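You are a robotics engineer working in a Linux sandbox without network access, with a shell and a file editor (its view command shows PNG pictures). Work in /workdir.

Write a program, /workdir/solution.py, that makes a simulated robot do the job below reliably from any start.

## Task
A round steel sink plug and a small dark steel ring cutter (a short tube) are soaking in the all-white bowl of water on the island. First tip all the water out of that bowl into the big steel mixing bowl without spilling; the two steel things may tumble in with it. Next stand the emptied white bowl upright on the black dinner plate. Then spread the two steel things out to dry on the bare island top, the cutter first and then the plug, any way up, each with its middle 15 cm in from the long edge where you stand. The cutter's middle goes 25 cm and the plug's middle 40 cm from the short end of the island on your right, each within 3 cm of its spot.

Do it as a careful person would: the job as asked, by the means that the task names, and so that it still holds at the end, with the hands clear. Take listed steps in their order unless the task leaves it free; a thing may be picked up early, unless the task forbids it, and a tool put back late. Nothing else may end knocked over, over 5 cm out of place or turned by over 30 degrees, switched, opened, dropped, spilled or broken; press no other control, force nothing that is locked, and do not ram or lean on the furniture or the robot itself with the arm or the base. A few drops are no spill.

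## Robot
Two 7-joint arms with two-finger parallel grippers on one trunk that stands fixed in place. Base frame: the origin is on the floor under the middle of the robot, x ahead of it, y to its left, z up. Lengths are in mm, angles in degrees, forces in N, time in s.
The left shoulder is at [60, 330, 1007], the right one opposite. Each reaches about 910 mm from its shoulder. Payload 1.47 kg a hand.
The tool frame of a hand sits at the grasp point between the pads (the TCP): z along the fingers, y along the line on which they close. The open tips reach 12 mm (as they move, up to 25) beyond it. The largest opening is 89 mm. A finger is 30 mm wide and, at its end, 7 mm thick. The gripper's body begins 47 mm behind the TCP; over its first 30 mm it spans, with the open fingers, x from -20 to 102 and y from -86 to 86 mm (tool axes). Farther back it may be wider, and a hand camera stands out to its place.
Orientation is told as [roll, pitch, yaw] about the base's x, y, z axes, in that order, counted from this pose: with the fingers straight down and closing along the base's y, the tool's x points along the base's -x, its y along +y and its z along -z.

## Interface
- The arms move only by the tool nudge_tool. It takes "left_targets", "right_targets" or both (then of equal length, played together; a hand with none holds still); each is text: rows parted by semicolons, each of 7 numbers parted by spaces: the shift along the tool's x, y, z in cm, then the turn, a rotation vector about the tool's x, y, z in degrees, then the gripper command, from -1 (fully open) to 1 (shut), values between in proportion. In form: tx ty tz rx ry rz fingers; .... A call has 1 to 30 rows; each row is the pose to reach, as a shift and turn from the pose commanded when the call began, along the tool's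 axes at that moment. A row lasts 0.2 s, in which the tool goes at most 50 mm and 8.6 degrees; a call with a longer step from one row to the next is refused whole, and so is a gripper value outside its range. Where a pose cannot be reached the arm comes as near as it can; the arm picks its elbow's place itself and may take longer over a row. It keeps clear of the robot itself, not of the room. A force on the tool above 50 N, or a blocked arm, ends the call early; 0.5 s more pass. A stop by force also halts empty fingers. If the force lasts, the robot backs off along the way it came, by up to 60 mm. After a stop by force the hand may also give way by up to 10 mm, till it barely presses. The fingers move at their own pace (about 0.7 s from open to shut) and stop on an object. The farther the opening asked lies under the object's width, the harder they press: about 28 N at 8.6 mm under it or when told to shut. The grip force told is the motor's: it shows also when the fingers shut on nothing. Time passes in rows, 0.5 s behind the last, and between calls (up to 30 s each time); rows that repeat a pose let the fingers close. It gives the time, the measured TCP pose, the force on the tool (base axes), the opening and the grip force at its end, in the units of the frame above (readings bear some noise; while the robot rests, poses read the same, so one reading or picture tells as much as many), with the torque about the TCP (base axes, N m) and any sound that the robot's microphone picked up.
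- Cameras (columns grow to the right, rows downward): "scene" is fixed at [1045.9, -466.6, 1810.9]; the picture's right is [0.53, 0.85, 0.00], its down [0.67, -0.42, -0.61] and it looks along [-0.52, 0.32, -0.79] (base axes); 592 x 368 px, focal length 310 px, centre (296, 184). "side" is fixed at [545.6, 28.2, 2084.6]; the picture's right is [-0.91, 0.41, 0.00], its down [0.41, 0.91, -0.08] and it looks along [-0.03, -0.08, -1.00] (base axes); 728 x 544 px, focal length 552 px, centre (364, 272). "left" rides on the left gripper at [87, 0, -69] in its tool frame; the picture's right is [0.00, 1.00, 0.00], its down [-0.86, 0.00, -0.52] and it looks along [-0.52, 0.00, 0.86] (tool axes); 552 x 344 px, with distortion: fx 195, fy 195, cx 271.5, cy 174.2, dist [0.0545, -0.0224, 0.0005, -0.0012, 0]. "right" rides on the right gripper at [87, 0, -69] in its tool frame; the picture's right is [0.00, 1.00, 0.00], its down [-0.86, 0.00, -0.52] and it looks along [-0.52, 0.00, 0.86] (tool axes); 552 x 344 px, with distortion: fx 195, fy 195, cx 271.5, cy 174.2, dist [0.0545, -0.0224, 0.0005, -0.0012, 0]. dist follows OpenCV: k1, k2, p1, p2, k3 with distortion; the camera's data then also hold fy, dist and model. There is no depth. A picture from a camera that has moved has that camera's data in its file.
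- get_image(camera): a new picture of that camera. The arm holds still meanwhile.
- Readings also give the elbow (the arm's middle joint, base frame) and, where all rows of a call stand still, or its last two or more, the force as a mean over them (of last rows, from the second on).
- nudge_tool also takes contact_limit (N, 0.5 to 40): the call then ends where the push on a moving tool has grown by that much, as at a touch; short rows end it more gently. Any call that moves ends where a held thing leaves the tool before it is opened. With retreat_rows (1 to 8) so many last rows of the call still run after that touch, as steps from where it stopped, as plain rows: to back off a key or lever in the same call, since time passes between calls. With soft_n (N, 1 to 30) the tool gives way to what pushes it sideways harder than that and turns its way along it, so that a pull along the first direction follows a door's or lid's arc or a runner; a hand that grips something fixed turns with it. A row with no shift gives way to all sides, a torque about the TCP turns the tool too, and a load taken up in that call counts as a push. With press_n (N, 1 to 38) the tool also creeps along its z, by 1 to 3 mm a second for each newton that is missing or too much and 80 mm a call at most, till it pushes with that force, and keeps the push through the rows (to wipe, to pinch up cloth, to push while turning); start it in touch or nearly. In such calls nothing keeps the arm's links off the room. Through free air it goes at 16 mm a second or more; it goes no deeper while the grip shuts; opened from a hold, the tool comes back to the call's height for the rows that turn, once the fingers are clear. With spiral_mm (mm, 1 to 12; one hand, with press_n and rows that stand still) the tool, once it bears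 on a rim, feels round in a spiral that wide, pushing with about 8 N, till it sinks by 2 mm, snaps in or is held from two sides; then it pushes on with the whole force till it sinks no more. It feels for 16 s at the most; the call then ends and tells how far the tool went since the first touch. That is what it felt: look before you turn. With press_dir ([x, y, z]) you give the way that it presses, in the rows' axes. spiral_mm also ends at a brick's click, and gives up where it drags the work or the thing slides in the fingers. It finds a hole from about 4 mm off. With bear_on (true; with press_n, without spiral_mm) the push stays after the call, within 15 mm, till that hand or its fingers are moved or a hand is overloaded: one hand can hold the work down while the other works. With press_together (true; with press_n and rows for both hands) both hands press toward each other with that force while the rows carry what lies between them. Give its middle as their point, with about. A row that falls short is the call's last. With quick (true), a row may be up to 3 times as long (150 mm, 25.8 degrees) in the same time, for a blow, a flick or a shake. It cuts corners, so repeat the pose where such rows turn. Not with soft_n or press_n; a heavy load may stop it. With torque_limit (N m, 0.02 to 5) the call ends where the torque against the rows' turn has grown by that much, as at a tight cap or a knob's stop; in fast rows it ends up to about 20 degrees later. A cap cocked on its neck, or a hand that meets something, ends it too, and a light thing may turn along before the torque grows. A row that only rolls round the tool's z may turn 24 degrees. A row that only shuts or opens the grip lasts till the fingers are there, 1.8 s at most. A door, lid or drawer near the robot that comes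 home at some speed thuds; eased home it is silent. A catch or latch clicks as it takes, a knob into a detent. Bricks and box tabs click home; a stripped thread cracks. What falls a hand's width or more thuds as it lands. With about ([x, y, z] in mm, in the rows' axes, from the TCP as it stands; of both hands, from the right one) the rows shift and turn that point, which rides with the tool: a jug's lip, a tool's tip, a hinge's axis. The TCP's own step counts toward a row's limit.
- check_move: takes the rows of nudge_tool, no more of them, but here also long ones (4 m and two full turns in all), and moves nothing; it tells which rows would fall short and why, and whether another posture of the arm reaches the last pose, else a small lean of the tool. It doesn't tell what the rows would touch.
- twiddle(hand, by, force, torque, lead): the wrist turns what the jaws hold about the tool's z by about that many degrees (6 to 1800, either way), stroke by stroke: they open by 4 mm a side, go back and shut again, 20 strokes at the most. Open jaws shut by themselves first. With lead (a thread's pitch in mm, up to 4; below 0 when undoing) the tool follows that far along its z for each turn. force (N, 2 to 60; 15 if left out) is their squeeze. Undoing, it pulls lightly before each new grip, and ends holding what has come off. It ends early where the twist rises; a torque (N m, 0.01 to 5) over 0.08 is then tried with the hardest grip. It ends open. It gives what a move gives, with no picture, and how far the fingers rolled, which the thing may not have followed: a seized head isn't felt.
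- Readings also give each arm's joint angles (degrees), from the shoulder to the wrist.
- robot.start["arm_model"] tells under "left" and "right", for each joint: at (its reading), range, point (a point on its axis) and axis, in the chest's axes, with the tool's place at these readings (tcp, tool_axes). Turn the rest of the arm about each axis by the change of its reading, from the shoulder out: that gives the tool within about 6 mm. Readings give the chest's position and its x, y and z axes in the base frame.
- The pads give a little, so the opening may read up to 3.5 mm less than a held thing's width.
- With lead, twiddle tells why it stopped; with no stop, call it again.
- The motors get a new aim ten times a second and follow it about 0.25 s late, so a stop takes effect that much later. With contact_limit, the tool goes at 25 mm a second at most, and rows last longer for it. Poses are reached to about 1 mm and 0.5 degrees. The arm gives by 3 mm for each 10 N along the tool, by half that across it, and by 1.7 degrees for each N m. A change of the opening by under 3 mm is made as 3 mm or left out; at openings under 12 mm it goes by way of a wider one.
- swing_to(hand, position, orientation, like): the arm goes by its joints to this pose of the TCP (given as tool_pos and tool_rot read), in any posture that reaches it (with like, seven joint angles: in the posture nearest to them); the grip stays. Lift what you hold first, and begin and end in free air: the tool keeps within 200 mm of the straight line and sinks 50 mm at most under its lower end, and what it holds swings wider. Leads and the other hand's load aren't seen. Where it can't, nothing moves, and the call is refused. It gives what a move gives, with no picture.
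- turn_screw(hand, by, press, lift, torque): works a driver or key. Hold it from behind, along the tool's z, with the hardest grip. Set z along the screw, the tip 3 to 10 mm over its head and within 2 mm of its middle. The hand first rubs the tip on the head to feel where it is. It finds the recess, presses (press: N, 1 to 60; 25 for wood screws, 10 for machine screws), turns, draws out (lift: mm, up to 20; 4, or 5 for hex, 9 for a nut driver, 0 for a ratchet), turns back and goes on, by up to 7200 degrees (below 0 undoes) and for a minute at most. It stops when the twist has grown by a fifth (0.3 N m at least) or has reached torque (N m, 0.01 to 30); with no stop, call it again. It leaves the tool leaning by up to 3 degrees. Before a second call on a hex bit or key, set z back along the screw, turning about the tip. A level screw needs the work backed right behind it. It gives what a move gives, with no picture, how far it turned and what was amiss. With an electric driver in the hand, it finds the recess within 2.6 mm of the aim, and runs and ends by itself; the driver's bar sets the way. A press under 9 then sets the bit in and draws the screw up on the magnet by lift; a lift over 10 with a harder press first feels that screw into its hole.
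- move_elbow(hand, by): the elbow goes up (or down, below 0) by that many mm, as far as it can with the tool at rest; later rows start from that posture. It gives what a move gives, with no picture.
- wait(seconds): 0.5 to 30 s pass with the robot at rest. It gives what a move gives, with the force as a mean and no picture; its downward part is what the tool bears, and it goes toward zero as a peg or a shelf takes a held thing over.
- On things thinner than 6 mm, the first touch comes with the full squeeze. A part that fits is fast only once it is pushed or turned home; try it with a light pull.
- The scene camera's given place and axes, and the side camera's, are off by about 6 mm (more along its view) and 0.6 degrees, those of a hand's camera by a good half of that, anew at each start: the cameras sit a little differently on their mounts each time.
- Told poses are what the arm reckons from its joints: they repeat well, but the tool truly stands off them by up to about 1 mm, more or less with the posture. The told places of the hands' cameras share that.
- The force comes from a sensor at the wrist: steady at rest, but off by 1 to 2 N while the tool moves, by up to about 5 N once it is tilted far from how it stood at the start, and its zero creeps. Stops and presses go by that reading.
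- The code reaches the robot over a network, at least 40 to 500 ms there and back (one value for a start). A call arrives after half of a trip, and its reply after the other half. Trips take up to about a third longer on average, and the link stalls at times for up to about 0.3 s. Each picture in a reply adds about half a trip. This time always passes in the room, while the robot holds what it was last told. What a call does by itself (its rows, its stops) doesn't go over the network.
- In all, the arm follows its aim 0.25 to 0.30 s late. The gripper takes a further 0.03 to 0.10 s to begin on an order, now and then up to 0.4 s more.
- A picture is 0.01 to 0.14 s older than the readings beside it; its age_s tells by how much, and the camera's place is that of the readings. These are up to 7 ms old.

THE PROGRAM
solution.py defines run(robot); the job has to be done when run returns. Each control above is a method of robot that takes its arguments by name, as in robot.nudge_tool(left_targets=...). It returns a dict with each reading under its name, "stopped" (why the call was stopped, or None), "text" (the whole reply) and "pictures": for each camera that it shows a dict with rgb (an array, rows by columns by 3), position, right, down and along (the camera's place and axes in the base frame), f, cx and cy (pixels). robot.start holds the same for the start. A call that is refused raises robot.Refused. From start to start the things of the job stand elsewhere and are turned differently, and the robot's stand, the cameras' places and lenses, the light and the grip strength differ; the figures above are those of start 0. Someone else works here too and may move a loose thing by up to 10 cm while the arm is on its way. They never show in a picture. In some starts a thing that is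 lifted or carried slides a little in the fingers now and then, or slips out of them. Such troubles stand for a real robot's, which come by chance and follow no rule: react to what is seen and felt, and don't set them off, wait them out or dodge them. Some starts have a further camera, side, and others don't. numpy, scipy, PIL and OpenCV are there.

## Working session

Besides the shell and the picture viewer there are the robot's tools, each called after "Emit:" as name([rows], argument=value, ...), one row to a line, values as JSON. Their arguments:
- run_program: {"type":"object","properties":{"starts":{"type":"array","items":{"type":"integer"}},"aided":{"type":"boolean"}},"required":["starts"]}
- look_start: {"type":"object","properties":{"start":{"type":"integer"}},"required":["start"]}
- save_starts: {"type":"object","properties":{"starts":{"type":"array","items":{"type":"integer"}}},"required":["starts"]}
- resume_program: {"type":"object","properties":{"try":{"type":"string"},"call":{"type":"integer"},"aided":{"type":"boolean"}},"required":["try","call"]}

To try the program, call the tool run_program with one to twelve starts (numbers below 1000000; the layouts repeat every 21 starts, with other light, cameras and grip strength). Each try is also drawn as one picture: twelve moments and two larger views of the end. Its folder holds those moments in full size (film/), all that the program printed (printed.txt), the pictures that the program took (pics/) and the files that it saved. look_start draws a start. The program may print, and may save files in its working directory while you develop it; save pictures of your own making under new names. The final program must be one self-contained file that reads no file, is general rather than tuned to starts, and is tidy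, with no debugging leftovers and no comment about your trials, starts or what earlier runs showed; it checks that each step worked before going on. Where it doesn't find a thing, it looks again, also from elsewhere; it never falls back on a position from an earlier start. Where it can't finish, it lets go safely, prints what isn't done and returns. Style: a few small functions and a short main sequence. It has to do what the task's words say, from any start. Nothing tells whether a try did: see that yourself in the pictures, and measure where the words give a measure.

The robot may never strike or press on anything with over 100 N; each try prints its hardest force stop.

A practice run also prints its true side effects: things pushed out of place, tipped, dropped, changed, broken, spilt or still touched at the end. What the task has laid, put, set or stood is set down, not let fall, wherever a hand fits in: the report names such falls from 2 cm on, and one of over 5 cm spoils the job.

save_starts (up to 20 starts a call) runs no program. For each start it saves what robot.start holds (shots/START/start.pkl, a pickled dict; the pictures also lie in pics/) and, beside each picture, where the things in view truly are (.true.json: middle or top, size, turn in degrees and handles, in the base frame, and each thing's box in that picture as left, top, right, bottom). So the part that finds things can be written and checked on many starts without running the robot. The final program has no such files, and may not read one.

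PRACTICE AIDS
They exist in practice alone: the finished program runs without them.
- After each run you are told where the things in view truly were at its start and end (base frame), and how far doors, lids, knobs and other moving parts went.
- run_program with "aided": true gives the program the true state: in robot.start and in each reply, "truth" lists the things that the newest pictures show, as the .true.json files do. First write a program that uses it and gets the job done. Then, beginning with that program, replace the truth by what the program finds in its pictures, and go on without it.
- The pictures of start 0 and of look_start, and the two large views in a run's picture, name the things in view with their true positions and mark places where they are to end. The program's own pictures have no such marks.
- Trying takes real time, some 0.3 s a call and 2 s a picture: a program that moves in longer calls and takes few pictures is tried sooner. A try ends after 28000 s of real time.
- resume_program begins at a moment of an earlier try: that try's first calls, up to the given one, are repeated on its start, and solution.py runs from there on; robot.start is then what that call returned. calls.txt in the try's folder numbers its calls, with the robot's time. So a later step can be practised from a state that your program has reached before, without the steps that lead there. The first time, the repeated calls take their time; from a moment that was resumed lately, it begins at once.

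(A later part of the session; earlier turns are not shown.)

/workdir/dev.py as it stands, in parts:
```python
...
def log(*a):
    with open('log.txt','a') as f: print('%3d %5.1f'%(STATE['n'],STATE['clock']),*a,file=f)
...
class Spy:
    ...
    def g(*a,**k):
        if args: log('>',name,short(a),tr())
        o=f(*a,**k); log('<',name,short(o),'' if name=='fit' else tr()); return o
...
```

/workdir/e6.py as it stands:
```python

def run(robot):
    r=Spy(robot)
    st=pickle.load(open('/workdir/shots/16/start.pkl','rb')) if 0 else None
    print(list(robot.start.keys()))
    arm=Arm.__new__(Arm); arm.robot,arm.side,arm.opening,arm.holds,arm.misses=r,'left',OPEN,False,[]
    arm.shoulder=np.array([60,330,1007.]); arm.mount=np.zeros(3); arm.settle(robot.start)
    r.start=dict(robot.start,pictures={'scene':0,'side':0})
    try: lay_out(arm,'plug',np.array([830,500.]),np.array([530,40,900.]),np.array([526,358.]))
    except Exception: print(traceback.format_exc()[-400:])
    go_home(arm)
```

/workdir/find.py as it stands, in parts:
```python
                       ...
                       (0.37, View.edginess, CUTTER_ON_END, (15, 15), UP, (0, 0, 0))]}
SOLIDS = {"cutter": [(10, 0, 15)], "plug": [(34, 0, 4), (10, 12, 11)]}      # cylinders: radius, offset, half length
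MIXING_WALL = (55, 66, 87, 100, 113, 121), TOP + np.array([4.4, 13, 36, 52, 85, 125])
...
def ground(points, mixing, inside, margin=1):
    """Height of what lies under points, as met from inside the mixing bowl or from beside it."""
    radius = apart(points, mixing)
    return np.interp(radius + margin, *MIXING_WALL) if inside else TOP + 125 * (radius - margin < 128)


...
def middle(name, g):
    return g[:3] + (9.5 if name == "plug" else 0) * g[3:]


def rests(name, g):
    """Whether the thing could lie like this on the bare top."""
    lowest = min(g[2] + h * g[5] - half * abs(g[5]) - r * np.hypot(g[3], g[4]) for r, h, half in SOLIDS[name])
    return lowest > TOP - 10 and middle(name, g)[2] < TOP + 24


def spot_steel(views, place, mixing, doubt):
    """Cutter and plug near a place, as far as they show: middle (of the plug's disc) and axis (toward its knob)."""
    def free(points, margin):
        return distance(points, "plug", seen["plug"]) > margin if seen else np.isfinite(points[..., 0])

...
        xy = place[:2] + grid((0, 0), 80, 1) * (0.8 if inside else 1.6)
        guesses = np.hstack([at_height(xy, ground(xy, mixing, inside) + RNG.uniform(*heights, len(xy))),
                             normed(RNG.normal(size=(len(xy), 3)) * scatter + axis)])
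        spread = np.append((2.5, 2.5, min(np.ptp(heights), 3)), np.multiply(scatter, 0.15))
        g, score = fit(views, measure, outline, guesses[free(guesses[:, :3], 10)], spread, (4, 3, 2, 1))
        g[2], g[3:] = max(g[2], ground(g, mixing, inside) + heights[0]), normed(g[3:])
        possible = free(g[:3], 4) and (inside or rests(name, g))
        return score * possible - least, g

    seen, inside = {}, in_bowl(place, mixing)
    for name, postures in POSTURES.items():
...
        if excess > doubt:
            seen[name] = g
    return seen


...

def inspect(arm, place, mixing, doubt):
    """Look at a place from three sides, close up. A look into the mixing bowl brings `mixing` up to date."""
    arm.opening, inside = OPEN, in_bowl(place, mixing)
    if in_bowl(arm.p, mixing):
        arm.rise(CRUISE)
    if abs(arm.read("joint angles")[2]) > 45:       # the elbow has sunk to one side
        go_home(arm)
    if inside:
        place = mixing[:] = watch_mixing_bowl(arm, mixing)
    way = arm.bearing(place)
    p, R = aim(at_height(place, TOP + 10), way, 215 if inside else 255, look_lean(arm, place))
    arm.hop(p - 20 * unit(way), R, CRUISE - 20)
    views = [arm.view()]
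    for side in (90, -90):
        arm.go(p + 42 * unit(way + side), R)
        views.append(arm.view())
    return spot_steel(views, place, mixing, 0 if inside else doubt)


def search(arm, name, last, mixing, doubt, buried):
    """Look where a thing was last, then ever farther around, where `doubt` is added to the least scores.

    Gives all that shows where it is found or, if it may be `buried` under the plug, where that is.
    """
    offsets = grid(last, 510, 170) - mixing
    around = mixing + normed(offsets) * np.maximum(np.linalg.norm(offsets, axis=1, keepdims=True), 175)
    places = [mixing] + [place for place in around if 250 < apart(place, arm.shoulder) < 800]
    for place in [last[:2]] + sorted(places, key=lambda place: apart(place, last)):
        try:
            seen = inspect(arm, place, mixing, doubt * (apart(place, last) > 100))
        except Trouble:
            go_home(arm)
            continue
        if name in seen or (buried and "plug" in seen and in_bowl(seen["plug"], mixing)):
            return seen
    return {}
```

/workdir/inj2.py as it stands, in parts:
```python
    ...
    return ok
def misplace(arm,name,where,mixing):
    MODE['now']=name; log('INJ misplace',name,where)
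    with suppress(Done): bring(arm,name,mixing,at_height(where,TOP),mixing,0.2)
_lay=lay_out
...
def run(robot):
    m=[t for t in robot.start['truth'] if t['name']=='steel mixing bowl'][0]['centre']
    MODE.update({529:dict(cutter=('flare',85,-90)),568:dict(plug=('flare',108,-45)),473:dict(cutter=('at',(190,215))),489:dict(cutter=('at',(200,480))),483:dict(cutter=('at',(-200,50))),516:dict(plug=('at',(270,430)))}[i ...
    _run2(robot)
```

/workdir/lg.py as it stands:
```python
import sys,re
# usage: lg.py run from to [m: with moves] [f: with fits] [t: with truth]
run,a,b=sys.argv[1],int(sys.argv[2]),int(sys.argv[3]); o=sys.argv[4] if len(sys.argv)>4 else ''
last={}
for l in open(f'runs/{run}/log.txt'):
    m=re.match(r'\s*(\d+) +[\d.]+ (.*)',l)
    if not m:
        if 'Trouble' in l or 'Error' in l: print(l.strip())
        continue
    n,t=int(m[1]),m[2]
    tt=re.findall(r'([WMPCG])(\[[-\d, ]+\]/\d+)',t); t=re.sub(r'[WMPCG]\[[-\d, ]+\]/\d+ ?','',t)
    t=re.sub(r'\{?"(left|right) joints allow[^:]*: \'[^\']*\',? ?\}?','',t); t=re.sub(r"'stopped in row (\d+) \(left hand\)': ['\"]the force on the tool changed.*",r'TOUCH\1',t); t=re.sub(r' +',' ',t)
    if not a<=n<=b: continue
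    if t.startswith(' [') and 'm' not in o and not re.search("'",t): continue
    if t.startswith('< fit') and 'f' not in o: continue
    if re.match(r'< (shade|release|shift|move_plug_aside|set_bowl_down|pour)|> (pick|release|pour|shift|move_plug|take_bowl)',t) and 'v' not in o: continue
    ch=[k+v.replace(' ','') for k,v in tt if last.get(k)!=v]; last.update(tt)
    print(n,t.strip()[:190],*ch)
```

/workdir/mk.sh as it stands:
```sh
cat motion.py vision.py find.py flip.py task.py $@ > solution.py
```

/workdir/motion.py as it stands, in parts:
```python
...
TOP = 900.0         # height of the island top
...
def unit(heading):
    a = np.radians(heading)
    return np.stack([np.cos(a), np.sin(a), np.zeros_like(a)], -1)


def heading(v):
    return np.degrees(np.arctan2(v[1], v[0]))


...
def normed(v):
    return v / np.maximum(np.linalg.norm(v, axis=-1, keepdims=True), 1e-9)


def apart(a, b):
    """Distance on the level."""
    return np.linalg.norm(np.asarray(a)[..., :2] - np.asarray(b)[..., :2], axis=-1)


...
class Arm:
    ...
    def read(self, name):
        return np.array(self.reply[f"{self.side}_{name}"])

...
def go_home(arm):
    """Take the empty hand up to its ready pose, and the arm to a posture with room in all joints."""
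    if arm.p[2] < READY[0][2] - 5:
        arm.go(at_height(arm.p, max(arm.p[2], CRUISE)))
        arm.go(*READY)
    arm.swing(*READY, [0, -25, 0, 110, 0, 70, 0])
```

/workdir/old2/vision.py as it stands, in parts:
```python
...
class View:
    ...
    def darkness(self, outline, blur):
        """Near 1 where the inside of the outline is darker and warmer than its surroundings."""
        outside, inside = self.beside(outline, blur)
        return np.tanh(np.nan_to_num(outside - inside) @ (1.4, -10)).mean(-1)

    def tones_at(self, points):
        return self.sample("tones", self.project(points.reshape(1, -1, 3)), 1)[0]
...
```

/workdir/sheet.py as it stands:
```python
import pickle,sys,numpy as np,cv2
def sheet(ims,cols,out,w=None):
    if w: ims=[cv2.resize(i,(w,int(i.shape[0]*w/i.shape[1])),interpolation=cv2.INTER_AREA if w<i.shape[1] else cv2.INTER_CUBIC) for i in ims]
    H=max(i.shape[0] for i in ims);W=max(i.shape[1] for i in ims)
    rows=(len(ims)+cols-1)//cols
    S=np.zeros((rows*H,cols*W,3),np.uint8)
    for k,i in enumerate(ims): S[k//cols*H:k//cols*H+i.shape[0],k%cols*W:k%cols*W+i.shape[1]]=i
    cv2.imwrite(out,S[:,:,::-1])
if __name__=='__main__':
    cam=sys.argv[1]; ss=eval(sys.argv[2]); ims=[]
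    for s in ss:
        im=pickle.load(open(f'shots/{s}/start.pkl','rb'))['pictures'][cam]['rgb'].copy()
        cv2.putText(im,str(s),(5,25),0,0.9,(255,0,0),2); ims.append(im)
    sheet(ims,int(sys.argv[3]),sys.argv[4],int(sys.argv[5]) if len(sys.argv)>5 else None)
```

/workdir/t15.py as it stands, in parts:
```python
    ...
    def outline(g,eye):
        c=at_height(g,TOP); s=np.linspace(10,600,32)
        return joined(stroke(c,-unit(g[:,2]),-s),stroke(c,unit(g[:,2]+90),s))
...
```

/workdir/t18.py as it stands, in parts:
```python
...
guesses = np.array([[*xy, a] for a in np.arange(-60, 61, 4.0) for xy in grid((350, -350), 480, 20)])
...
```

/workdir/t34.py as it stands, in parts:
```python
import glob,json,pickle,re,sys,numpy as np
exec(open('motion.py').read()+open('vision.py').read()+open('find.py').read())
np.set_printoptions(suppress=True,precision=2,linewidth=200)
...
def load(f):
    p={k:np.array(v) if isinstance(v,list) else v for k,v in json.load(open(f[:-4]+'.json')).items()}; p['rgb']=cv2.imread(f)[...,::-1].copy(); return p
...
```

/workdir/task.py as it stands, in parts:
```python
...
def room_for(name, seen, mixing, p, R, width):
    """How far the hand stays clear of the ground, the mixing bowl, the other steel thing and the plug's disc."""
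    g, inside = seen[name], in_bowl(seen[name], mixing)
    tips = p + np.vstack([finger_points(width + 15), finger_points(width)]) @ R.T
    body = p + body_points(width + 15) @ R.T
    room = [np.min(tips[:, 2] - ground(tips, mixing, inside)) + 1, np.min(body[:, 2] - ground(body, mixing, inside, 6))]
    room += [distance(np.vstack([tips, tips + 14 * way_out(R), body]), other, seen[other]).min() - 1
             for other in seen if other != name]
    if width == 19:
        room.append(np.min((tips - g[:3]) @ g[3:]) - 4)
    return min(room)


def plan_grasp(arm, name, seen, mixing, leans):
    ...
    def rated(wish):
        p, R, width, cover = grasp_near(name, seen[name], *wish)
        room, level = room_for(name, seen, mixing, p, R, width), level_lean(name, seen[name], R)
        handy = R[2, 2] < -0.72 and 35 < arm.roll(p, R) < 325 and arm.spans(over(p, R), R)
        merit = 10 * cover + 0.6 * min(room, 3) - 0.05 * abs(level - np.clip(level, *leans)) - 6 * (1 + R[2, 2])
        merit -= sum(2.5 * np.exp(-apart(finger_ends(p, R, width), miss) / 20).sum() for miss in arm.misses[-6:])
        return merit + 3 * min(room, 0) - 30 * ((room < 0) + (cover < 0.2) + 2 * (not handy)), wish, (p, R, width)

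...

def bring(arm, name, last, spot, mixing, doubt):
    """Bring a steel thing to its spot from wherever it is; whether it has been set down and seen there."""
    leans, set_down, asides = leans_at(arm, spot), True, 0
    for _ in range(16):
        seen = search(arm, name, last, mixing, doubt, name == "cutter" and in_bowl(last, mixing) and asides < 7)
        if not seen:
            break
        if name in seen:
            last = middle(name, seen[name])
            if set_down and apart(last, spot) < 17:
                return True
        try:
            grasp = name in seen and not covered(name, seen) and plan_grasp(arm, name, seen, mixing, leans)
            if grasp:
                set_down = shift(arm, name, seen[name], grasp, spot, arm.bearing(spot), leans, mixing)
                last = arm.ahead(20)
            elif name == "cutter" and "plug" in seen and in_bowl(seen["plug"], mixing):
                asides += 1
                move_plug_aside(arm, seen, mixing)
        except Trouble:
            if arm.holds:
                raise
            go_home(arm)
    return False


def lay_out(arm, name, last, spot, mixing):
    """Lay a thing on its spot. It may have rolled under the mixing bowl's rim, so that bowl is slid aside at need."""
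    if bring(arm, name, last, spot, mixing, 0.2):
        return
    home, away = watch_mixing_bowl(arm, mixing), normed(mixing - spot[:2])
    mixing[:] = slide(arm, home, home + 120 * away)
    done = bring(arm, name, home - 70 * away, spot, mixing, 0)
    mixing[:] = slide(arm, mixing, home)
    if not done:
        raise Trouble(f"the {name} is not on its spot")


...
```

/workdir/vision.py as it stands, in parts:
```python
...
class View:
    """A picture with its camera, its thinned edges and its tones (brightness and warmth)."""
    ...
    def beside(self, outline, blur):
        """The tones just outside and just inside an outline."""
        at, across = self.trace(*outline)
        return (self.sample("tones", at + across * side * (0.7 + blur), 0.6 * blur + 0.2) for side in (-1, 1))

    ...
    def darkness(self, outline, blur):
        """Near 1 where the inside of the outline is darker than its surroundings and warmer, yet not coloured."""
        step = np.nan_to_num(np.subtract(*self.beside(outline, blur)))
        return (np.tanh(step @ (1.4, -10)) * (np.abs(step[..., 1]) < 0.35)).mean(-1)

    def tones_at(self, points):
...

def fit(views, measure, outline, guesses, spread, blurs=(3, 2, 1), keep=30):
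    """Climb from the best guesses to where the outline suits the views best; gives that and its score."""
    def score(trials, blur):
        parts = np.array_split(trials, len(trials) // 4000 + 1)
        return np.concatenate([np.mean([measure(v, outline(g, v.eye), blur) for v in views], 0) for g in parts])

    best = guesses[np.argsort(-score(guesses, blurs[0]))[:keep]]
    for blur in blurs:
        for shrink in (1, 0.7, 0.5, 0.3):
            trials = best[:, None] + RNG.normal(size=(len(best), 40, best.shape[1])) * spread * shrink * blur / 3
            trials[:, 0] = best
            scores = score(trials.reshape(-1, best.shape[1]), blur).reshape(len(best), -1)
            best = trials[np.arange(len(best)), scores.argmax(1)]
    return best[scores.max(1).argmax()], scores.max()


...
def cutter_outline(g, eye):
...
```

```bash
cd /workdir && python3 - <<'E'
def sub(f,a,b):
    s=open(f).read(); assert s.count(a)==1,(f,a); open(f,'w').write(s.replace(a,b))
sub('find.py','''SOLIDS = {''','''DOUBT = {"plug": 0.1, "cutter": 0.2}        # added to the least scores far from where the thing was last
SOLIDS = {''')
sub('find.py','def spot_steel(views, place, mixing, doubt):','def spot_steel(views, place, mixing, wary):')
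sub('find.py','if excess > doubt:','if excess > wary * DOUBT[name]:')
sub('find.py','def inspect(arm, place, mixing, doubt):','def inspect(arm, place, mixing, wary):')
sub('find.py','0 if inside else doubt)','wary and not inside)')
sub('find.py','''def search(arm, name, last, mixing, doubt, buried):
    """Look where a thing was last, then ever farther around, where `doubt` is added to the least scores.
''','''def search(arm, name, last, mixing, buried):
    """Look where a thing was last, then ever farther around.
''')
sub('find.py','doubt * (apart(place, last) > 100))','apart(place, last) > 100)')
sub('find.py','''    return lowest > TOP - 10 and middle(name, g)[2] < TOP + 24
''','''    return lowest > TOP - 10 and middle(name, g)[2] < TOP + 24 and (name == "cutter" or not -0.7 < g[5] < 0.92)
''')
sub('task.py','def bring(arm, name, last, spot, mixing, doubt):','def bring(arm, name, last, spot, mixing):')
sub('task.py','last, mixing, doubt, name ==','last, mixing, name ==')
sub('task.py','''spot, mixing, 0.2):
        return
''','''spot, mixing):
        return
    go_home(arm)
''')
sub('task.py','spot, mixing, 0)\n','spot, mixing)\n    go_home(arm)\n')
sub('task.py','sum(2.5 * np.exp','sum(3.5 * np.exp')
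sub('task.py','''    room = [np.min(tips[:, 2] - ground(tips, mixing, inside)) + 1, np.min(body[:, 2] - ground(body, mixing, inside, 6))]
''','''    room = [np.min(tips[:, 2] - ground(tips, mixing, inside)) + 1,
            np.min(body[:, 2] - ground(body, mixing, inside, 6 if inside else 22))]
''')
sub('inj2.py',',mixing,0.2)',',mixing)')
sub('inj2.py',"529:dict(cutter=('flare',85,-90)),568:dict(plug=('flare',108,-45)),473:dict(cutter=('at',(190,215))),","529:dict(plug=('at',(300,480))),473:dict(cutter=('at',(270,330))),")
E
sh mk.sh dev.py inj2.py; python3 lg.py 030_start1008 150 700 | grep -v "spot_steel {}$" | grep -v covered | cut -c1-150 | head -60;  python3 lg.py 030_start1004 100 250 | grep -v "spot_steel {}$" | grep -v covered | cut -c1-150 | head -30
```

```text
152 INJ done
152 > lay_out (. plug [522.4 106.9] [528.6 -61. 900. ] [515.1 306.8]) W[515,287,1092]/0 M[516,305,962]/0 P[830,-100,912]/0 C[529,-213,910]/90 G[799,36
152 > bring (. plug [522.4 106.9] [528.6 -61. 900. ] [515.1 306.8] 0.20)
207 > go_home (.)
210 < go_home None
219 < spot_steel {cutter:[ 530.69 -212.02 910. 0.66 -0.75 0. ]}
226 < locate [515.2 306.3]
246 < spot_steel {plug:[798.58 371.37 922.61 0. 0.01 -1. ]}
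247 < plan_grasp ([792.4 371.2 929.8] R(y1 l22) 68)
256 < pick False G[741,387,913]/180
267 < spot_steel {cutter:[803.32 489.88 910. 0.15 -0.99 0. ]}
278 < spot_steel {cutter:[802.64 489.87 910. -0.06 1. 0. ]}
311 < spot_steel {cutter:[859.85 556.05 910. -0.7 0.72 0. ]}
340 < locate [515.5 306.9]
357 [ 787 72 1066] F [0.4, -0.4, 0.1] gap 88.9 q [17, 56, 10, 25, -8, 74, -1] {'left hand out of reach, approached as far as the arm can': 'row 3 (row
359 [ 771 28 1065] F [0.3, -0.6, 0.3] gap 88.9 q [21, 59, 9, 20, -9, 76, 3] {'left hand out of reach, approached as far as the arm can': 'row 3 (row 3
438 < bring False
445 < locate [515.1 306.7]
445 > slide (. [515.1 306.7] [510.8 426.6])
450 < locate [515. 306.8]
468 < locate [511.9 428.1] M[513,426,962]/0
468 < slide [511.9 428.1]
468 > bring (. plug [517.6 236.8] [528.6 -61. 900. ] [511.9 428.1] 0)
541 < locate [511.9 428.4]
561 < spot_steel {plug:[741.1 389.72 924.08 -0.16 -0.06 -0.99] cutter:[790.45 448.74 921.2 0.19 0.38 -0.91]}
562 < plan_grasp ([734.6 389.6 931.3] R(y4 l11) 68)
570 < pick True G[741,390,948]/179
593 < spot_steel {plug:[533.02 -60.9 924.17 0.03 -0.1 -0.99] cutter:[ 530.68 -211.95 910. 0.67 -0.75 0. ]} G[533,-63,913]/180
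593 < bring True
593 > slide (. [511.9 428.4] [515.1 306.7])
600 < locate [511.8 428.2]
618 < locate [517.3 307.2] M[518,305,962]/0
618 < slide [517.3 307.2]
618 < lay_out None
618 > lay_out (. cutter [ 530.6 -211. 900. ] [ 530.6 -211. 900. ] [517.3 307.2])
618 > bring (. cutter [ 530.6 -211. 900. ] [ 530.6 -211. 900. ] [517.3 307.2] 0.20)
629 < spot_steel {cutter:[ 529.67 -211.58 910. 0.67 -0.75 0. ]}
629 < bring True
629 < lay_out None
629 > let_go (. [605.9 -33.1])
629 > go_home (.)
632 < go_home None
632 < let_go None
632 END
104 INJ done
104 > lay_out (. cutter [476.2 191.5] [ 481.4 -212.2 900. ] [474.1 391.5]) W[776,-93,940]/0 M[473,389,962]/0 P[780,-100,912]/0 C[676,3,910]/90 G[562,-
104 > bring (. cutter [476.2 191.5] [ 481.4 -212.2 900. ] [474.1 391.5] 0.20)
177 < locate [473.9 391.6]
186 < spot_steel {plug:[474.72 428.54 929.8 -0.66 0.14 -0.74]}
208 < spot_steel {cutter:[677.47 5.27 910. -0.77 0.64 0. ]}
209 < plan_grasp ([675.2 7.3 927.8] R(y-40 l14) 20)
217 < pick False W[950,-340,934]/0
228 < spot_steel {cutter:[676.9 5.63 910. -0.77 0.64 0. ]} W[776,-93,940]/0
229 < plan_grasp ([669.1 12.3 927.9] R(y-40 l13) 20)
237 < pick True W[777,-95,940]/0 P[782,-102,912]/0 C[678,5,944]/90
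```

```bash
cd /workdir && python3 lg.py 030_start1008 246 340 f | grep -E "fit|spot" | cut -c1-100 | head -26; cat > pd.py <<'E'
import sys,pickle,cv2
from sheet import sheet
D=[x for x in pickle.load(open(f'runs/{sys.argv[1]}/data.pkl','rb')) if x['cam']=='left']; ims=[]
for n in sys.argv[2:]:
    for x in [x for x in D if x['n']<=int(n)][-3:]:
        im=x['pic']['rgb'].copy(); cv2.putText(im,str(x['n']),(5,25),0,0.9,(255,0,0),2); ims.append(im)
sheet(ims,3,'v/a.png')
E
python3 pd.py 030_start1008 267 561
```

```text
246 < fit ([796.44 369.03 919.45 -0.67 -0.74 0.56] 0.52)
246 < fit ([798.58 371.37 922.61 0. 0.01 -1.31] 0.75)
246 < fit ([739.8 161.24 910. 1.59 -0.33 0. ] 0.28)
246 < fit ([733.58 155.79 904.54 0.1 -0.39 -1.45] 0.36)
246 < fit ([ 633.67 280.57 1040. 0. 0. 1. ] 0.16)
246 < spot_steel {plug:[798.58 371.37 922.61 0. 0.01 -1. ]} W[515,287,1092]/0 M[516,305,962]/0 P[830
267 < fit ([753.12 488.64 913.8 -1.34 -0.02 0.37] 0.70)
267 < fit ([912.3 403.9 915.62 -0.81 -0.49 -0.4 ] 0.73)
267 < fit ([803.32 489.88 910. 0.15 -1.01 0. ] 0.59)
267 < fit ([804.07 480.67 930.21 -0.05 0.07 1.74] 0.67)
267 < fit ([914.55 397.8 915. 0. 0. 1. ] 0.17)
267 < spot_steel {cutter:[803.32 489.88 910. 0.15 -0.99 0. ]}
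278 < fit ([917.69 394.84 906.71 -1.41 -0.78 -0.49] 0.58)
278 < fit ([901.93 398.27 929.28 0.88 0.55 0.41] 0.70)
278 < fit ([802.64 489.87 910. -0.11 1.65 0. ] 0.59)
278 < fit ([802.86 481.26 934.16 -0.01 -0.96 0.67] 0.68)
278 < fit ([915.02 397.12 915. 0. 0. 1. ] 0.16)
278 < spot_steel {cutter:[802.64 489.87 910. -0.06 1. 0. ]}
289 < fit ([742.09 388.82 911.48 -0.49 0.1 0.97] 0.48)
289 < fit ([756.45 483.54 928.15 -1.12 -0.01 -0.31] 0.69)
289 < fit ([ 631.75 312.34 1035. -0.02 1.4 0. ] 0.30)
289 < fit ([789.3 449.27 924.22 0.17 0.29 -0.59] 0.60)
289 < fit ([765.91 447.97 915. 0. 0. 1. ] 0.19)
289 < spot_steel {}
300 < fit ([764.59 141.5 897.58 0.18 0.86 -0.23] 0.47)
300 < fit ([766.32 141.73 903.82 0.18 1.02 -0.26] 0.53)
```

View /workdir/v/a.png

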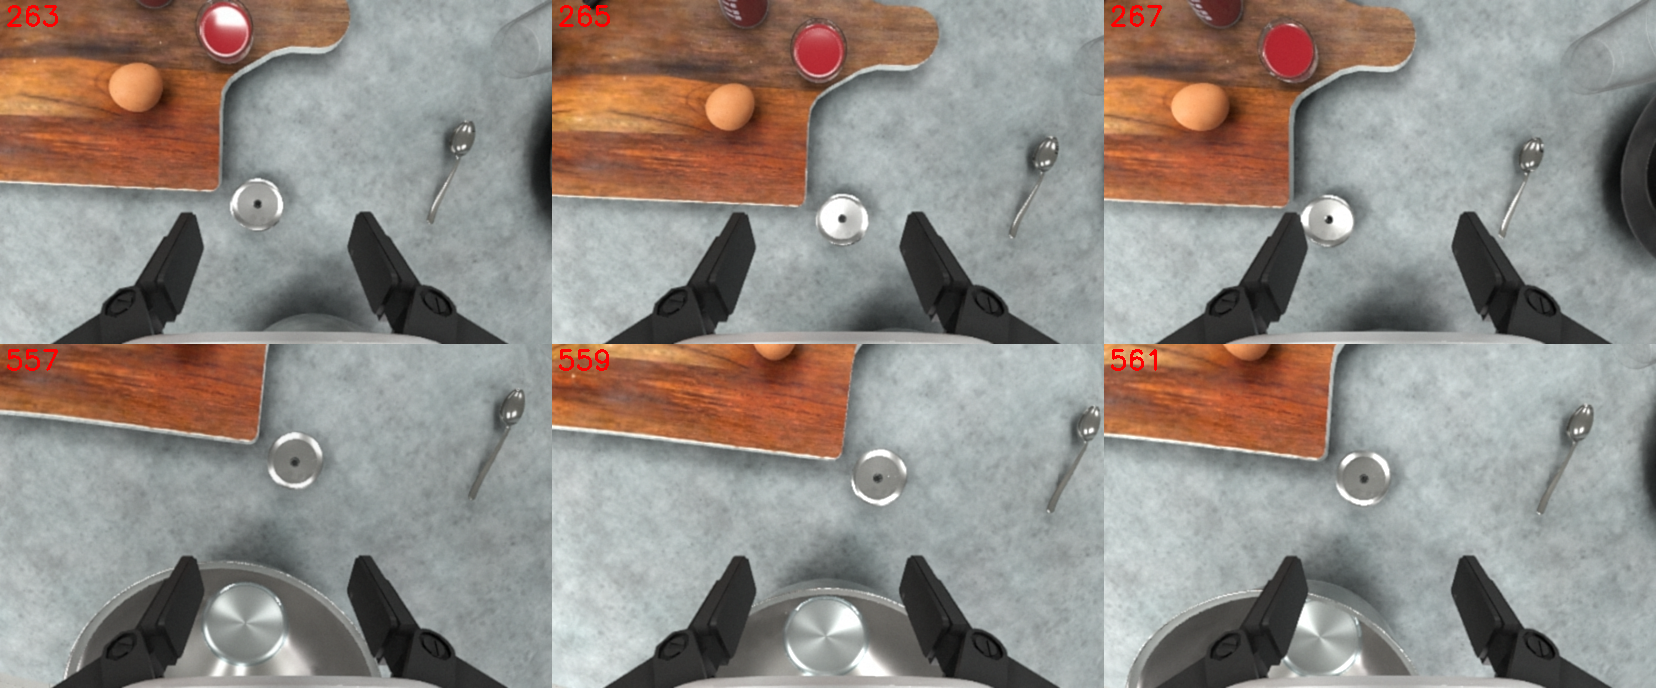

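```bash
cd /workdir && python3 - <<'E'
def sub(f,a,b):
    s=open(f).read(); assert s.count(a)==1,(f,a); open(f,'w').write(s.replace(a,b))
def between(f,a,b,new):
    s=open(f).read(); i=s.index(a); j=s.index(b,i); open(f,'w').write(s[:i]+new+s[j:])
sub('vision.py','''def fit(views, measure, outline, guesses, spread, blurs=(3, 2, 1), keep=30):''','''def fit(views, measure, outline, guesses, spread, blurs=(3, 2, 1), keep=30, allowed=lambda trials: True):''')
sub('vision.py','''        return np.concatenate([np.mean([measure(v, outline(g, v.eye), blur) for v in views], 0) for g in parts])
''','''        return np.hstack([np.mean([measure(v, outline(g, v.eye), blur) for v in views], 0) * allowed(g) for g in parts])
''')
between('find.py','def rests(','def spot_steel','''def rests(name, g):
    """In which of these poses the thing could lie on the bare top."""
    up = normed(g[:, 3:])[:, 2]
    lowest = g[:, 2] + np.min([h * up - half * abs(up) - r * np.sqrt(1 - up ** 2) for r, h, half in SOLIDS[name]], 0)
    return (abs(lowest - TOP) < 10) & ((name == "cutter") | (up < -0.7) | (up > 0.92))


''')
sub('find.py','''        g, score = fit(views, measure, outline, guesses[free(guesses[:, :3], 10)], spread, (4, 3, 2, 1))
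''','''        g, score = fit(views, measure, outline, guesses[free(guesses[:, :3], 10)], spread, (4, 3, 2, 1),
                       allowed=lambda trials: inside or rests(name, trials))
''')
sub('find.py','''        possible = free(g[:3], 4) and (inside or rests(name, g))
        return score * possible - least, g
''','''        return score * free(g[:3], 4) - least, g
''')
E
sed -n '/^def spot_steel/,/^def watch_mix/p' find.py
cat > t35.py <<'E'
import glob,pickle,re,sys,numpy as np
exec(open('motion.py').read()+open('vision.py').read()+open('find.py').read())
np.set_printoptions(suppress=True,precision=2,linewidth=200)
from multiprocessing import Pool
_fit=fit; S=[]
def fit(*a,**k):
    o=_fit(*a,**k); S.append(o[1]); return o
def one(d):
    L=open(d+'/log.txt').read().split('\n'); D=[x for x in pickle.load(open(d+'/data.pkl','rb')) if x['cam']=='left']; out=[]; prev=None
    for l in L:
        if '< spot_steel' not in l: continue
        n=int(l.split()[0]); T={k:np.array(eval(v),float) for k,v in re.findall(r'([WMPCG])(\[[^\]]*\])',l)}
        vs=[View(x['pic']) for x in D if x['n']<=n][-3:] if 0 else [View(x['pic']) for x in [x for x in D if x['n']<=n][-3:]]
        v=vs[0]; c=v.eye+v.axes[:,2]*(910-v.eye[2])/v.axes[2,2]
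        if apart(c,T['M'])<125 or (prev is not None and apart(c,prev)<5): continue
        prev=c; c=c+20*unit(heading(c[:2]-(60,330))); S.clear()
        seen=spot_steel(vs,c,T['M'][:2],0)
        for nm,k,ex in (('plug','G',max(S[0],S[1])-.4),('cutter','C',max(S[2]-.42,S[3]-.55,S[4]-.37))):
            if nm in seen: out.append((nm,'T' if apart(seen[nm],T[k])<15 else 'F',round(ex,2),d[5:],n,seen[nm].round(1).tolist(),int(apart(c,T[k]))))
            elif apart(c,T[k])<120: out.append((nm,'MISS',round(ex,2),d[5:],n,T[k].tolist(),int(apart(c,T[k]))))
    return out
R=sum(Pool(4).map(one,[p[:-9] for p in sorted(glob.glob('runs/030_*/data.pkl')+glob.glob('runs/02[458]_*/data.pkl'))],1),[])
pickle.dump(R,open('t35.pkl','wb'))
E
time python3 t35.py
```

```text
def spot_steel(views, place, mixing, wary):
    """Cutter and plug near a place, as far as they show: middle (of the plug's disc) and axis (toward its knob)."""
    def free(points, margin):
        return distance(points, "plug", seen["plug"]) > margin if seen else np.isfinite(points[..., 0])

    def match(name, least, measure, outline, heights, axis, scatter):
        xy = place[:2] + grid((0, 0), 80, 1) * (0.8 if inside else 1.6)
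        guesses = np.hstack([at_height(xy, ground(xy, mixing, inside) + RNG.uniform(*heights, len(xy))),
                             normed(RNG.normal(size=(len(xy), 3)) * scatter + axis)])
        spread = np.append((2.5, 2.5, min(np.ptp(heights), 3)), np.multiply(scatter, 0.15))
        g, score = fit(views, measure, outline, guesses[free(guesses[:, :3], 10)], spread, (4, 3, 2, 1),
                       allowed=lambda trials: inside or rests(name, trials))
        g[2], g[3:] = max(g[2], ground(g, mixing, inside) + heights[0]), normed(g[3:])
        return score * free(g[:3], 4) - least, g

    seen, inside = {}, in_bowl(place, mixing)
    for name, postures in POSTURES.items():
        excess, g = max((match(name, *posture) for posture in postures), key=lambda result: result[0])
        if excess > wary * DOUBT[name]:
            seen[name] = g
    return seen


def watch_mixing_bowl(arm, near):
real	8m12.703s
user	15m48.659s
sys	0m16.244s
```

```bash
cd /workdir && python3 - <<'E'
import pickle
R=pickle.load(open('t35.pkl','rb'))
for nm in ('plug','cutter'):
    T=sorted(float(r[2]) for r in R if r[0]==nm and r[1]=='T'); print(nm,'T',len(T),T[:24])
    for k in ('F','MISS'):
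        for r in sorted([r for r in R if r[0]==nm and r[1]==k],key=lambda r:-r[2])[:(22 if k=='F' else 10)]:
            if r[-1]>0 and not (nm=='cutter' and k=='F' and r[2]>0.33): print('  ',*r[1:])
E
```

```text
plug T 34 [0.0, 0.01, 0.02, 0.03, 0.04, 0.08, 0.13, 0.14, 0.15, 0.17, 0.19, 0.19, 0.2, 0.2, 0.2, 0.21, 0.21, 0.22, 0.22, 0.23, 0.24, 0.24, 0.26, 0.26]
   F 0.24 030_start1002 601 [648.3, 421.7, 905.3, 0.0, -0.0, 1.0] 417
   F 0.23 025_start74 266 [487.5, -63.0, 908.3, 0.0, -0.0, 1.0] 348
   F 0.19 030_start1002 621 [649.8, 419.1, 905.5, 0.0, -0.0, 1.0] 406
   F 0.04 030_start1006 563 [901.0, 72.3, 908.0, -0.1, 0.1, 1.0] 404
   F 0.03 030_start1006 380 [881.3, 424.5, 932.4, 0.2, 0.4, -0.9] 371
   F 0.03 030_start1006 543 [900.9, 72.0, 905.9, -0.2, 0.2, 1.0] 394
   F 0.0 025_start74 277 [487.5, -61.9, 909.2, 0.0, -0.1, 1.0] 500
   MISS -0.16 030_start1004 208 [562.0, -32.0, 1079.0] 100
   MISS -0.18 024_start30 524 [561.0, 69.0, 1079.0] 98
   MISS -0.2 030_start1004 148 [562.0, -32.0, 1079.0] 102
   MISS -0.22 024_start30 513 [561.0, 69.0, 1079.0] 80
   MISS -0.25 024_start30 464 [561.0, 69.0, 1079.0] 81
   MISS -0.27 024_start30 148 [561.0, 69.0, 1079.0] 101
cutter T 67 [0.14, 0.25, 0.26, 0.29, 0.29, 0.29, 0.29, 0.3, 0.31, 0.33, 0.35, 0.36, 0.36, 0.36, 0.37, 0.37, 0.38, 0.38, 0.38, 0.39, 0.39, 0.4, 0.4, 0.4]
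   F 0.31 030_start1001 515 [532.4, -156.9, 910.0, 0.5, 0.0, 0.9] 228
   F 0.3 030_start1002 653 [532.1, -167.3, 911.3, -0.6, -0.2, 0.8] 260
   F 0.21 030_start1008 311 [859.7, 553.4, 910.0, 0.7, -0.7, 0.0] 799
   F 0.2 030_start1006 380 [834.1, 500.6, 910.0, -0.9, 0.4, 0.0] 779
   F 0.19 030_start1006 356 [755.0, 483.3, 925.5, -0.2, -0.8, 0.6] 670
   MISS -0.15 030_start1002 214 [556.0, 246.0, 944.0] 59
   MISS -0.16 030_start1006 233 [281.0, -164.0, 896.0] 60
   MISS -0.22 030_start1001 163 [537.0, 270.0, 910.0] 108
   MISS -0.23 030_start1002 247 [556.0, 246.0, 944.0] 111
   MISS -0.24 030_start1001 185 [537.0, 270.0, 910.0] 84
```

```bash
cd /workdir && cat > t36.py <<'E'
import glob,pickle,re,sys,numpy as np
exec(open('motion.py').read()+open('vision.py').read()+open('find.py').read())
out=[]
for p in sorted(glob.glob('runs/030_*/data.pkl')+glob.glob('runs/02[1-8]_*/data.pkl')):
    d=p[:-9]; L=open(d+'/log.txt').read().split('\n'); D=[x for x in pickle.load(open(p,'rb')) if x['cam']=='left']; seen=0
    for l in L:
        m=re.search(r'< spot_steel.*cutter:\[([^\]]*)\]',l)
        if not m: continue
        n=int(l.split()[0]); g=np.array(m[1].split(),float)[None]
        v=View([x for x in D if x['n']<=n][-3]['pic'])
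        o,i=v.beside(cutter_outline(g,v.eye),1); out.append((round(float(np.nanpercentile(i[...,1],80)),2),d[5:],n,g[0,:2].round().tolist()))
out=[o for o in out if o[0]==o[0]]; out.sort(reverse=True)
for o in out[:16]: print(*o)
print(len(out),out[len(out)//2])
E
python3 t36.py 2>/dev/null
```

```text
1.23 030_start1008 311 [860.0, 556.0]
1.14 030_start1008 278 [803.0, 490.0]
1.14 030_start1008 267 [803.0, 490.0]
1.06 030_start1008 561 [790.0, 449.0]
0.21 023_start31 81 [551.0, 442.0]
0.19 025_start48 115 [487.0, 468.0]
0.18 024_start40 122 [449.0, 290.0]
0.18 023_start33 120 [318.0, 257.0]
0.17 030_start1004 82 [453.0, 377.0]
0.17 024_start38 120 [426.0, 396.0]
0.17 023_start33 157 [313.0, 260.0]
0.16 024_start40 204 [483.0, -209.0]
0.16 023_start36 120 [567.0, 541.0]
0.15 026_start49 101 [496.0, 395.0]
0.15 024_start40 215 [482.0, -209.0]
0.15 024_start40 154 [482.0, -209.0]
246 (0.07, '028_start1000', 119, [438.0, 352.0])
```

```bash
cd /workdir && python3 - <<'E'
def sub(f,a,b):
    s=open(f).read(); assert s.count(a)==1,(f,a); open(f,'w').write(s.replace(a,b))
sub('vision.py','''        step = np.nan_to_num(np.subtract(*self.beside(outline, blur)))
        return (np.tanh(step @ (1.4, -10)) * (np.abs(step[..., 1]) < 0.35)).mean(-1)
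''','''        outside, inside = self.beside(outline, blur)
        grey = np.maximum(abs(outside), abs(inside))[..., 1] < 0.65
        return (np.tanh(np.nan_to_num(outside - inside) @ (1.4, -10)) * grey).mean(-1)
''')
sub('vision.py','warmer, yet not coloured.','warmer, yet both are grey.')
sub('find.py','DOUBT = {"plug": 0.1, "cutter": 0.2}        #','DOUBT = {"plug": 0.08, "cutter": 0.2}       #')
E
python3 - <<'E'
import glob,pickle,numpy as np
w=[]
for p in sorted(glob.glob('/workdir/shots/*/start.pkl')):
    rgb=pickle.load(open(p,'rb'))['pictures']['left']['rgb'].astype(float)+5
    w.append(np.median(np.log(rgb[...,0]/rgb[...,2])))
print(np.round(np.sort(w),2))
E
sh mk.sh dev.py inj2.py; awk 'length>120{print FILENAME": "FNR": "length}' motion.py vision.py find.py flip.py task.py
```

```text
[-0.15 -0.11 -0.11 -0.07 -0.06 -0.05 -0.05 -0.05 -0.05 -0.04 -0.04 -0.04
 -0.04 -0.04 -0.04 -0.03 -0.03 -0.03 -0.02 -0.02 -0.02 -0.01 -0.01 -0.01
 -0.    0.    0.    0.01  0.01  0.02  0.02  0.02  0.02  0.02  0.02  0.02
  0.03  0.04  0.05  0.05]
```

Emit:
run_program(starts=[1001,1004,1005,1006,1008], aided=true)

```text
start 1001: the program ran to its end; ended at 1052 s after 805 calls; force stops 0; side effects: none; picture: runs/031_start1001/film.png
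truly, at the start (base frame, mm): cereal bowl middle [610.0, 20.0, 934.0], turned -90.0 degrees; steel mixing bowl middle [529.0, 355.0, 962.0], turned 78.0 degrees; dinner plate middle [830.0, -50.0, 912.0], turned -90.0 degrees; dark steel cookie cutter middle [610.0, -2.0, 930.0], turned -90.0 degrees; concrete island top top [814.0, 680.0, 900.0], turned -90.0 degrees; plug middle [610.0, 20.0, 921.0], turned -90.0 degrees
truly, at the end (base frame, mm): cereal bowl middle [825.0, -40.0, 940.0], turned -86.0 degrees; steel mixing bowl middle [528.0, 358.0, 962.0], turned 76.0 degrees; dinner plate middle [830.0, -50.0, 912.0], turned -90.0 degrees; dark steel cookie cutter middle [531.0, -156.0, 910.0], turned -47.0 degrees; concrete island top top [814.0, 680.0, 900.0], turned -90.0 degrees; plug middle [830.0, 470.0, 931.0], turned -71.0 degrees
truly, parts that move: top right island unit pan drawer slides from 0 (shut) to 685 (open) mm: 0 at the start, 0 to 0 on the way, 0 at the end; middle right island unit pan drawer slides from 0 (shut) to 685 (open) mm: 0 at the start, 0 to 0 on the way, 0 at the end
Stopped: the plug is not on its spot. Not done: lay out the plug.

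start 1004: the program ran to its end; ended at 407 s after 264 calls; force stops 0; side effects: none; picture: runs/031_start1004/film.png
truly, at the start (base frame, mm): cereal bowl middle [560.0, -30.0, 934.0], turned -90.0 degrees; steel mixing bowl middle [473.0, 389.0, 962.0], turned 152.0 degrees; dinner plate middle [780.0, -100.0, 912.0], turned -90.0 degrees; dark steel cookie cutter middle [560.0, -52.0, 930.0], turned -90.0 degrees; concrete island top top [764.0, 630.0, 900.0], turned -90.0 degrees; plug middle [560.0, -30.0, 921.0], turned -90.0 degrees
truly, at the end (base frame, mm): cereal bowl middle [776.0, -94.0, 940.0], turned -86.0 degrees; steel mixing bowl middle [472.0, 390.0, 962.0], turned 152.0 degrees; dinner plate middle [780.0, -100.0, 912.0], turned -90.0 degrees; dark steel cookie cutter middle [478.0, -217.0, 910.0], turned 37.0 degrees; plug middle [485.0, -65.0, 913.0], turned 127.0 degrees
truly, parts that move: top right island unit pan drawer slides from 0 (shut) to 685 (open) mm: 0 at the start, 0 to 0 on the way, 0 at the end; middle right island unit pan drawer slides from 0 (shut) to 685 (open) mm: 0 at the start, 0 to 0 on the way, 0 at the end; right middle island unit door turns from 0 (shut) to 108 (open) degrees: 0 at the start, 0 to 0 on the way, 0 at the end

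start 1005: the program ran to its end; ended at 626 s after 363 calls; force stops 0; side effects: none; picture: runs/031_start1005/film.png
truly, at the start (base frame, mm): cereal bowl middle [560.0, 70.0, 934.0], turned -90.0 degrees; steel mixing bowl middle [489.0, 327.0, 962.0], turned -99.0 degrees; dinner plate middle [780.0, 0.0, 912.0], turned -90.0 degrees; dark steel cookie cutter middle [560.0, 48.0, 930.0], turned -90.0 degrees; concrete island top top [764.0, 730.0, 900.0], turned -90.0 degrees; plug middle [560.0, 70.0, 921.0], turned -90.0 degrees
truly, at the end (base frame, mm): cereal bowl middle [789.0, -4.0, 940.0], turned -87.0 degrees; steel mixing bowl middle [489.0, 327.0, 962.0], turned -99.0 degrees; dinner plate middle [780.0, 0.0, 912.0], turned -90.0 degrees; dark steel cookie cutter middle [483.0, -116.0, 910.0], turned 133.0 degrees; concrete island top top [764.0, 730.0, 900.0], turned -90.0 degrees; plug middle [481.0, 35.0, 913.0], turned 46.0 degrees
truly, parts that move: top right island unit pan drawer slides from 0 (shut) to 685 (open) mm: 0 at the start, 0 to 0 on the way, 0 at the end; middle right island unit pan drawer slides from 0 (shut) to 685 (open) mm: 0 at the start, 0 to 0 on the way, 0 at the end

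start 1006: the program ran to its end; ended at 1060 s after 739 calls; force stops 0; side effects: ring cutter on the floor; ring cutter was dropped, not set down; dark steel cookie cutter was let fall 86 cm into its place; picture: runs/031_start1006/film.png
truly, at the start (base frame, mm): cereal bowl middle [560.0, -30.0, 934.0], turned -90.0 degrees; steel mixing bowl middle [483.0, 255.0, 962.0], turned 177.0 degrees; dinner plate middle [780.0, -100.0, 912.0], turned -90.0 degrees; dark steel cookie cutter middle [560.0, -52.0, 930.0], turned -90.0 degrees; concrete island top top [764.0, 630.0, 900.0], turned -90.0 degrees; plug middle [560.0, -30.0, 921.0], turned -90.0 degrees
truly, at the end (base frame, mm): cereal bowl middle [781.0, -95.0, 940.0], turned -80.0 degrees; steel mixing bowl middle [487.0, 257.0, 962.0], turned 178.0 degrees; dinner plate middle [780.0, -100.0, 912.0], turned -90.0 degrees; concrete island top top [764.0, 630.0, 900.0], turned -90.0 degrees; plug middle [505.0, 246.0, 917.0], turned -143.0 degrees
truly, parts that move: top right island unit pan drawer slides from 0 (shut) to 685 (open) mm: 0 at the start, 0 to 0 on the way, 0 at the end; middle right island unit pan drawer slides from 0 (shut) to 685 (open) mm: 0 at the start, 0 to 0 on the way, 0 at the end
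Stopped: the cutter is not on its spot. Not done: lay out the cutter; lay out the plug.

start 1008: the program ran to its end; ended at 558 s after 349 calls; force stops 0; side effects: none; picture: runs/031_start1008/film.png
truly, at the start (base frame, mm): cereal bowl middle [610.0, -30.0, 934.0], turned -90.0 degrees; steel mixing bowl middle [516.0, 305.0, 962.0], turned -73.0 degrees; dinner plate middle [830.0, -100.0, 912.0], turned -90.0 degrees; dark steel cookie cutter middle [610.0, -52.0, 930.0], turned -90.0 degrees; concrete island top top [814.0, 630.0, 900.0], turned -90.0 degrees; plug middle [610.0, -30.0, 921.0], turned -90.0 degrees
truly, at the end (base frame, mm): cereal bowl middle [819.0, -87.0, 940.0], turned -86.0 degrees; steel mixing bowl middle [514.0, 306.0, 962.0], turned -73.0 degrees; dinner plate middle [830.0, -100.0, 912.0], turned -90.0 degrees; dark steel cookie cutter middle [532.0, -215.0, 910.0], turned 130.0 degrees; concrete island top top [814.0, 630.0, 900.0], turned -90.0 degrees; plug middle [528.0, -62.0, 913.0], turned 31.0 degrees
truly, parts that move: top right island unit pan drawer slides from 0 (shut) to 685 (open) mm: 0 at the start, 0 to 0 on the way, 0 at the end; middle right island unit pan drawer slides from 0 (shut) to 685 (open) mm: 0 at the start, 0 to 0 on the way, 0 at the end
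```

```bash
cd /workdir && sh mk.sh dev.py e6.py
```

```text
(no output)
```

Emit:
resume_program(try="027_start1003", call=364, aided=true)

```text
start 1003: the program ran to its end; ended at 597 s after 67 calls; force stops 0; side effects: none; picture: runs/032_start1003/film.png
truly, at the start (base frame, mm): cereal bowl middle [610.0, 70.0, 934.0], turned -90.0 degrees; steel mixing bowl middle [513.0, 365.0, 962.0], turned 68.0 degrees; dinner plate middle [830.0, 0.0, 912.0], turned -90.0 degrees; dark steel cookie cutter middle [610.0, 48.0, 930.0], turned -90.0 degrees; concrete island top top [814.0, 730.0, 900.0], turned -90.0 degrees; plug middle [610.0, 70.0, 921.0], turned -90.0 degrees
truly, at the end (base frame, mm): cereal bowl middle [827.0, 6.0, 940.0], turned -93.0 degrees; steel mixing bowl middle [512.0, 366.0, 962.0], turned 68.0 degrees; dinner plate middle [830.0, 0.0, 912.0], turned -90.0 degrees; dark steel cookie cutter middle [538.0, -104.0, 910.0], turned -134.0 degrees; concrete island top top [814.0, 730.0, 900.0], turned -90.0 degrees; plug middle [531.0, 39.0, 913.0], turned 108.0 degrees
['stopped', 'text', 'clock', 'left_tool_pos', 'left_tool_rot', 'left_wrist_force', 'left_ft_torque', 'left_finger_gap', 'left_finger_force', 'left_joint angles', 'left_elbow', 'right_tool_pos', 'right_tool_rot', 'right_wrist_force', 'right_ft_torque', 'right_finger_gap', 'right_finger_force', 'right_joint angles', 'right_elbow', "left joints allow a turn about the tool's z of", 'chest position', 'chest axes', 'truth', 'pictures', 'arm_model']
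```

```bash
cd /workdir && sh mk.sh && cp solution.py final_v2.py && tail -5 solution.py
```

```text
        print(f"Stopped: {trouble}. Not done: {'; '.join(todo)}.")
    try:
        let_go(arm, white)
    except (Trouble, robot.Refused) as trouble:
        print(f"The hand is not clear: {trouble}.")
```

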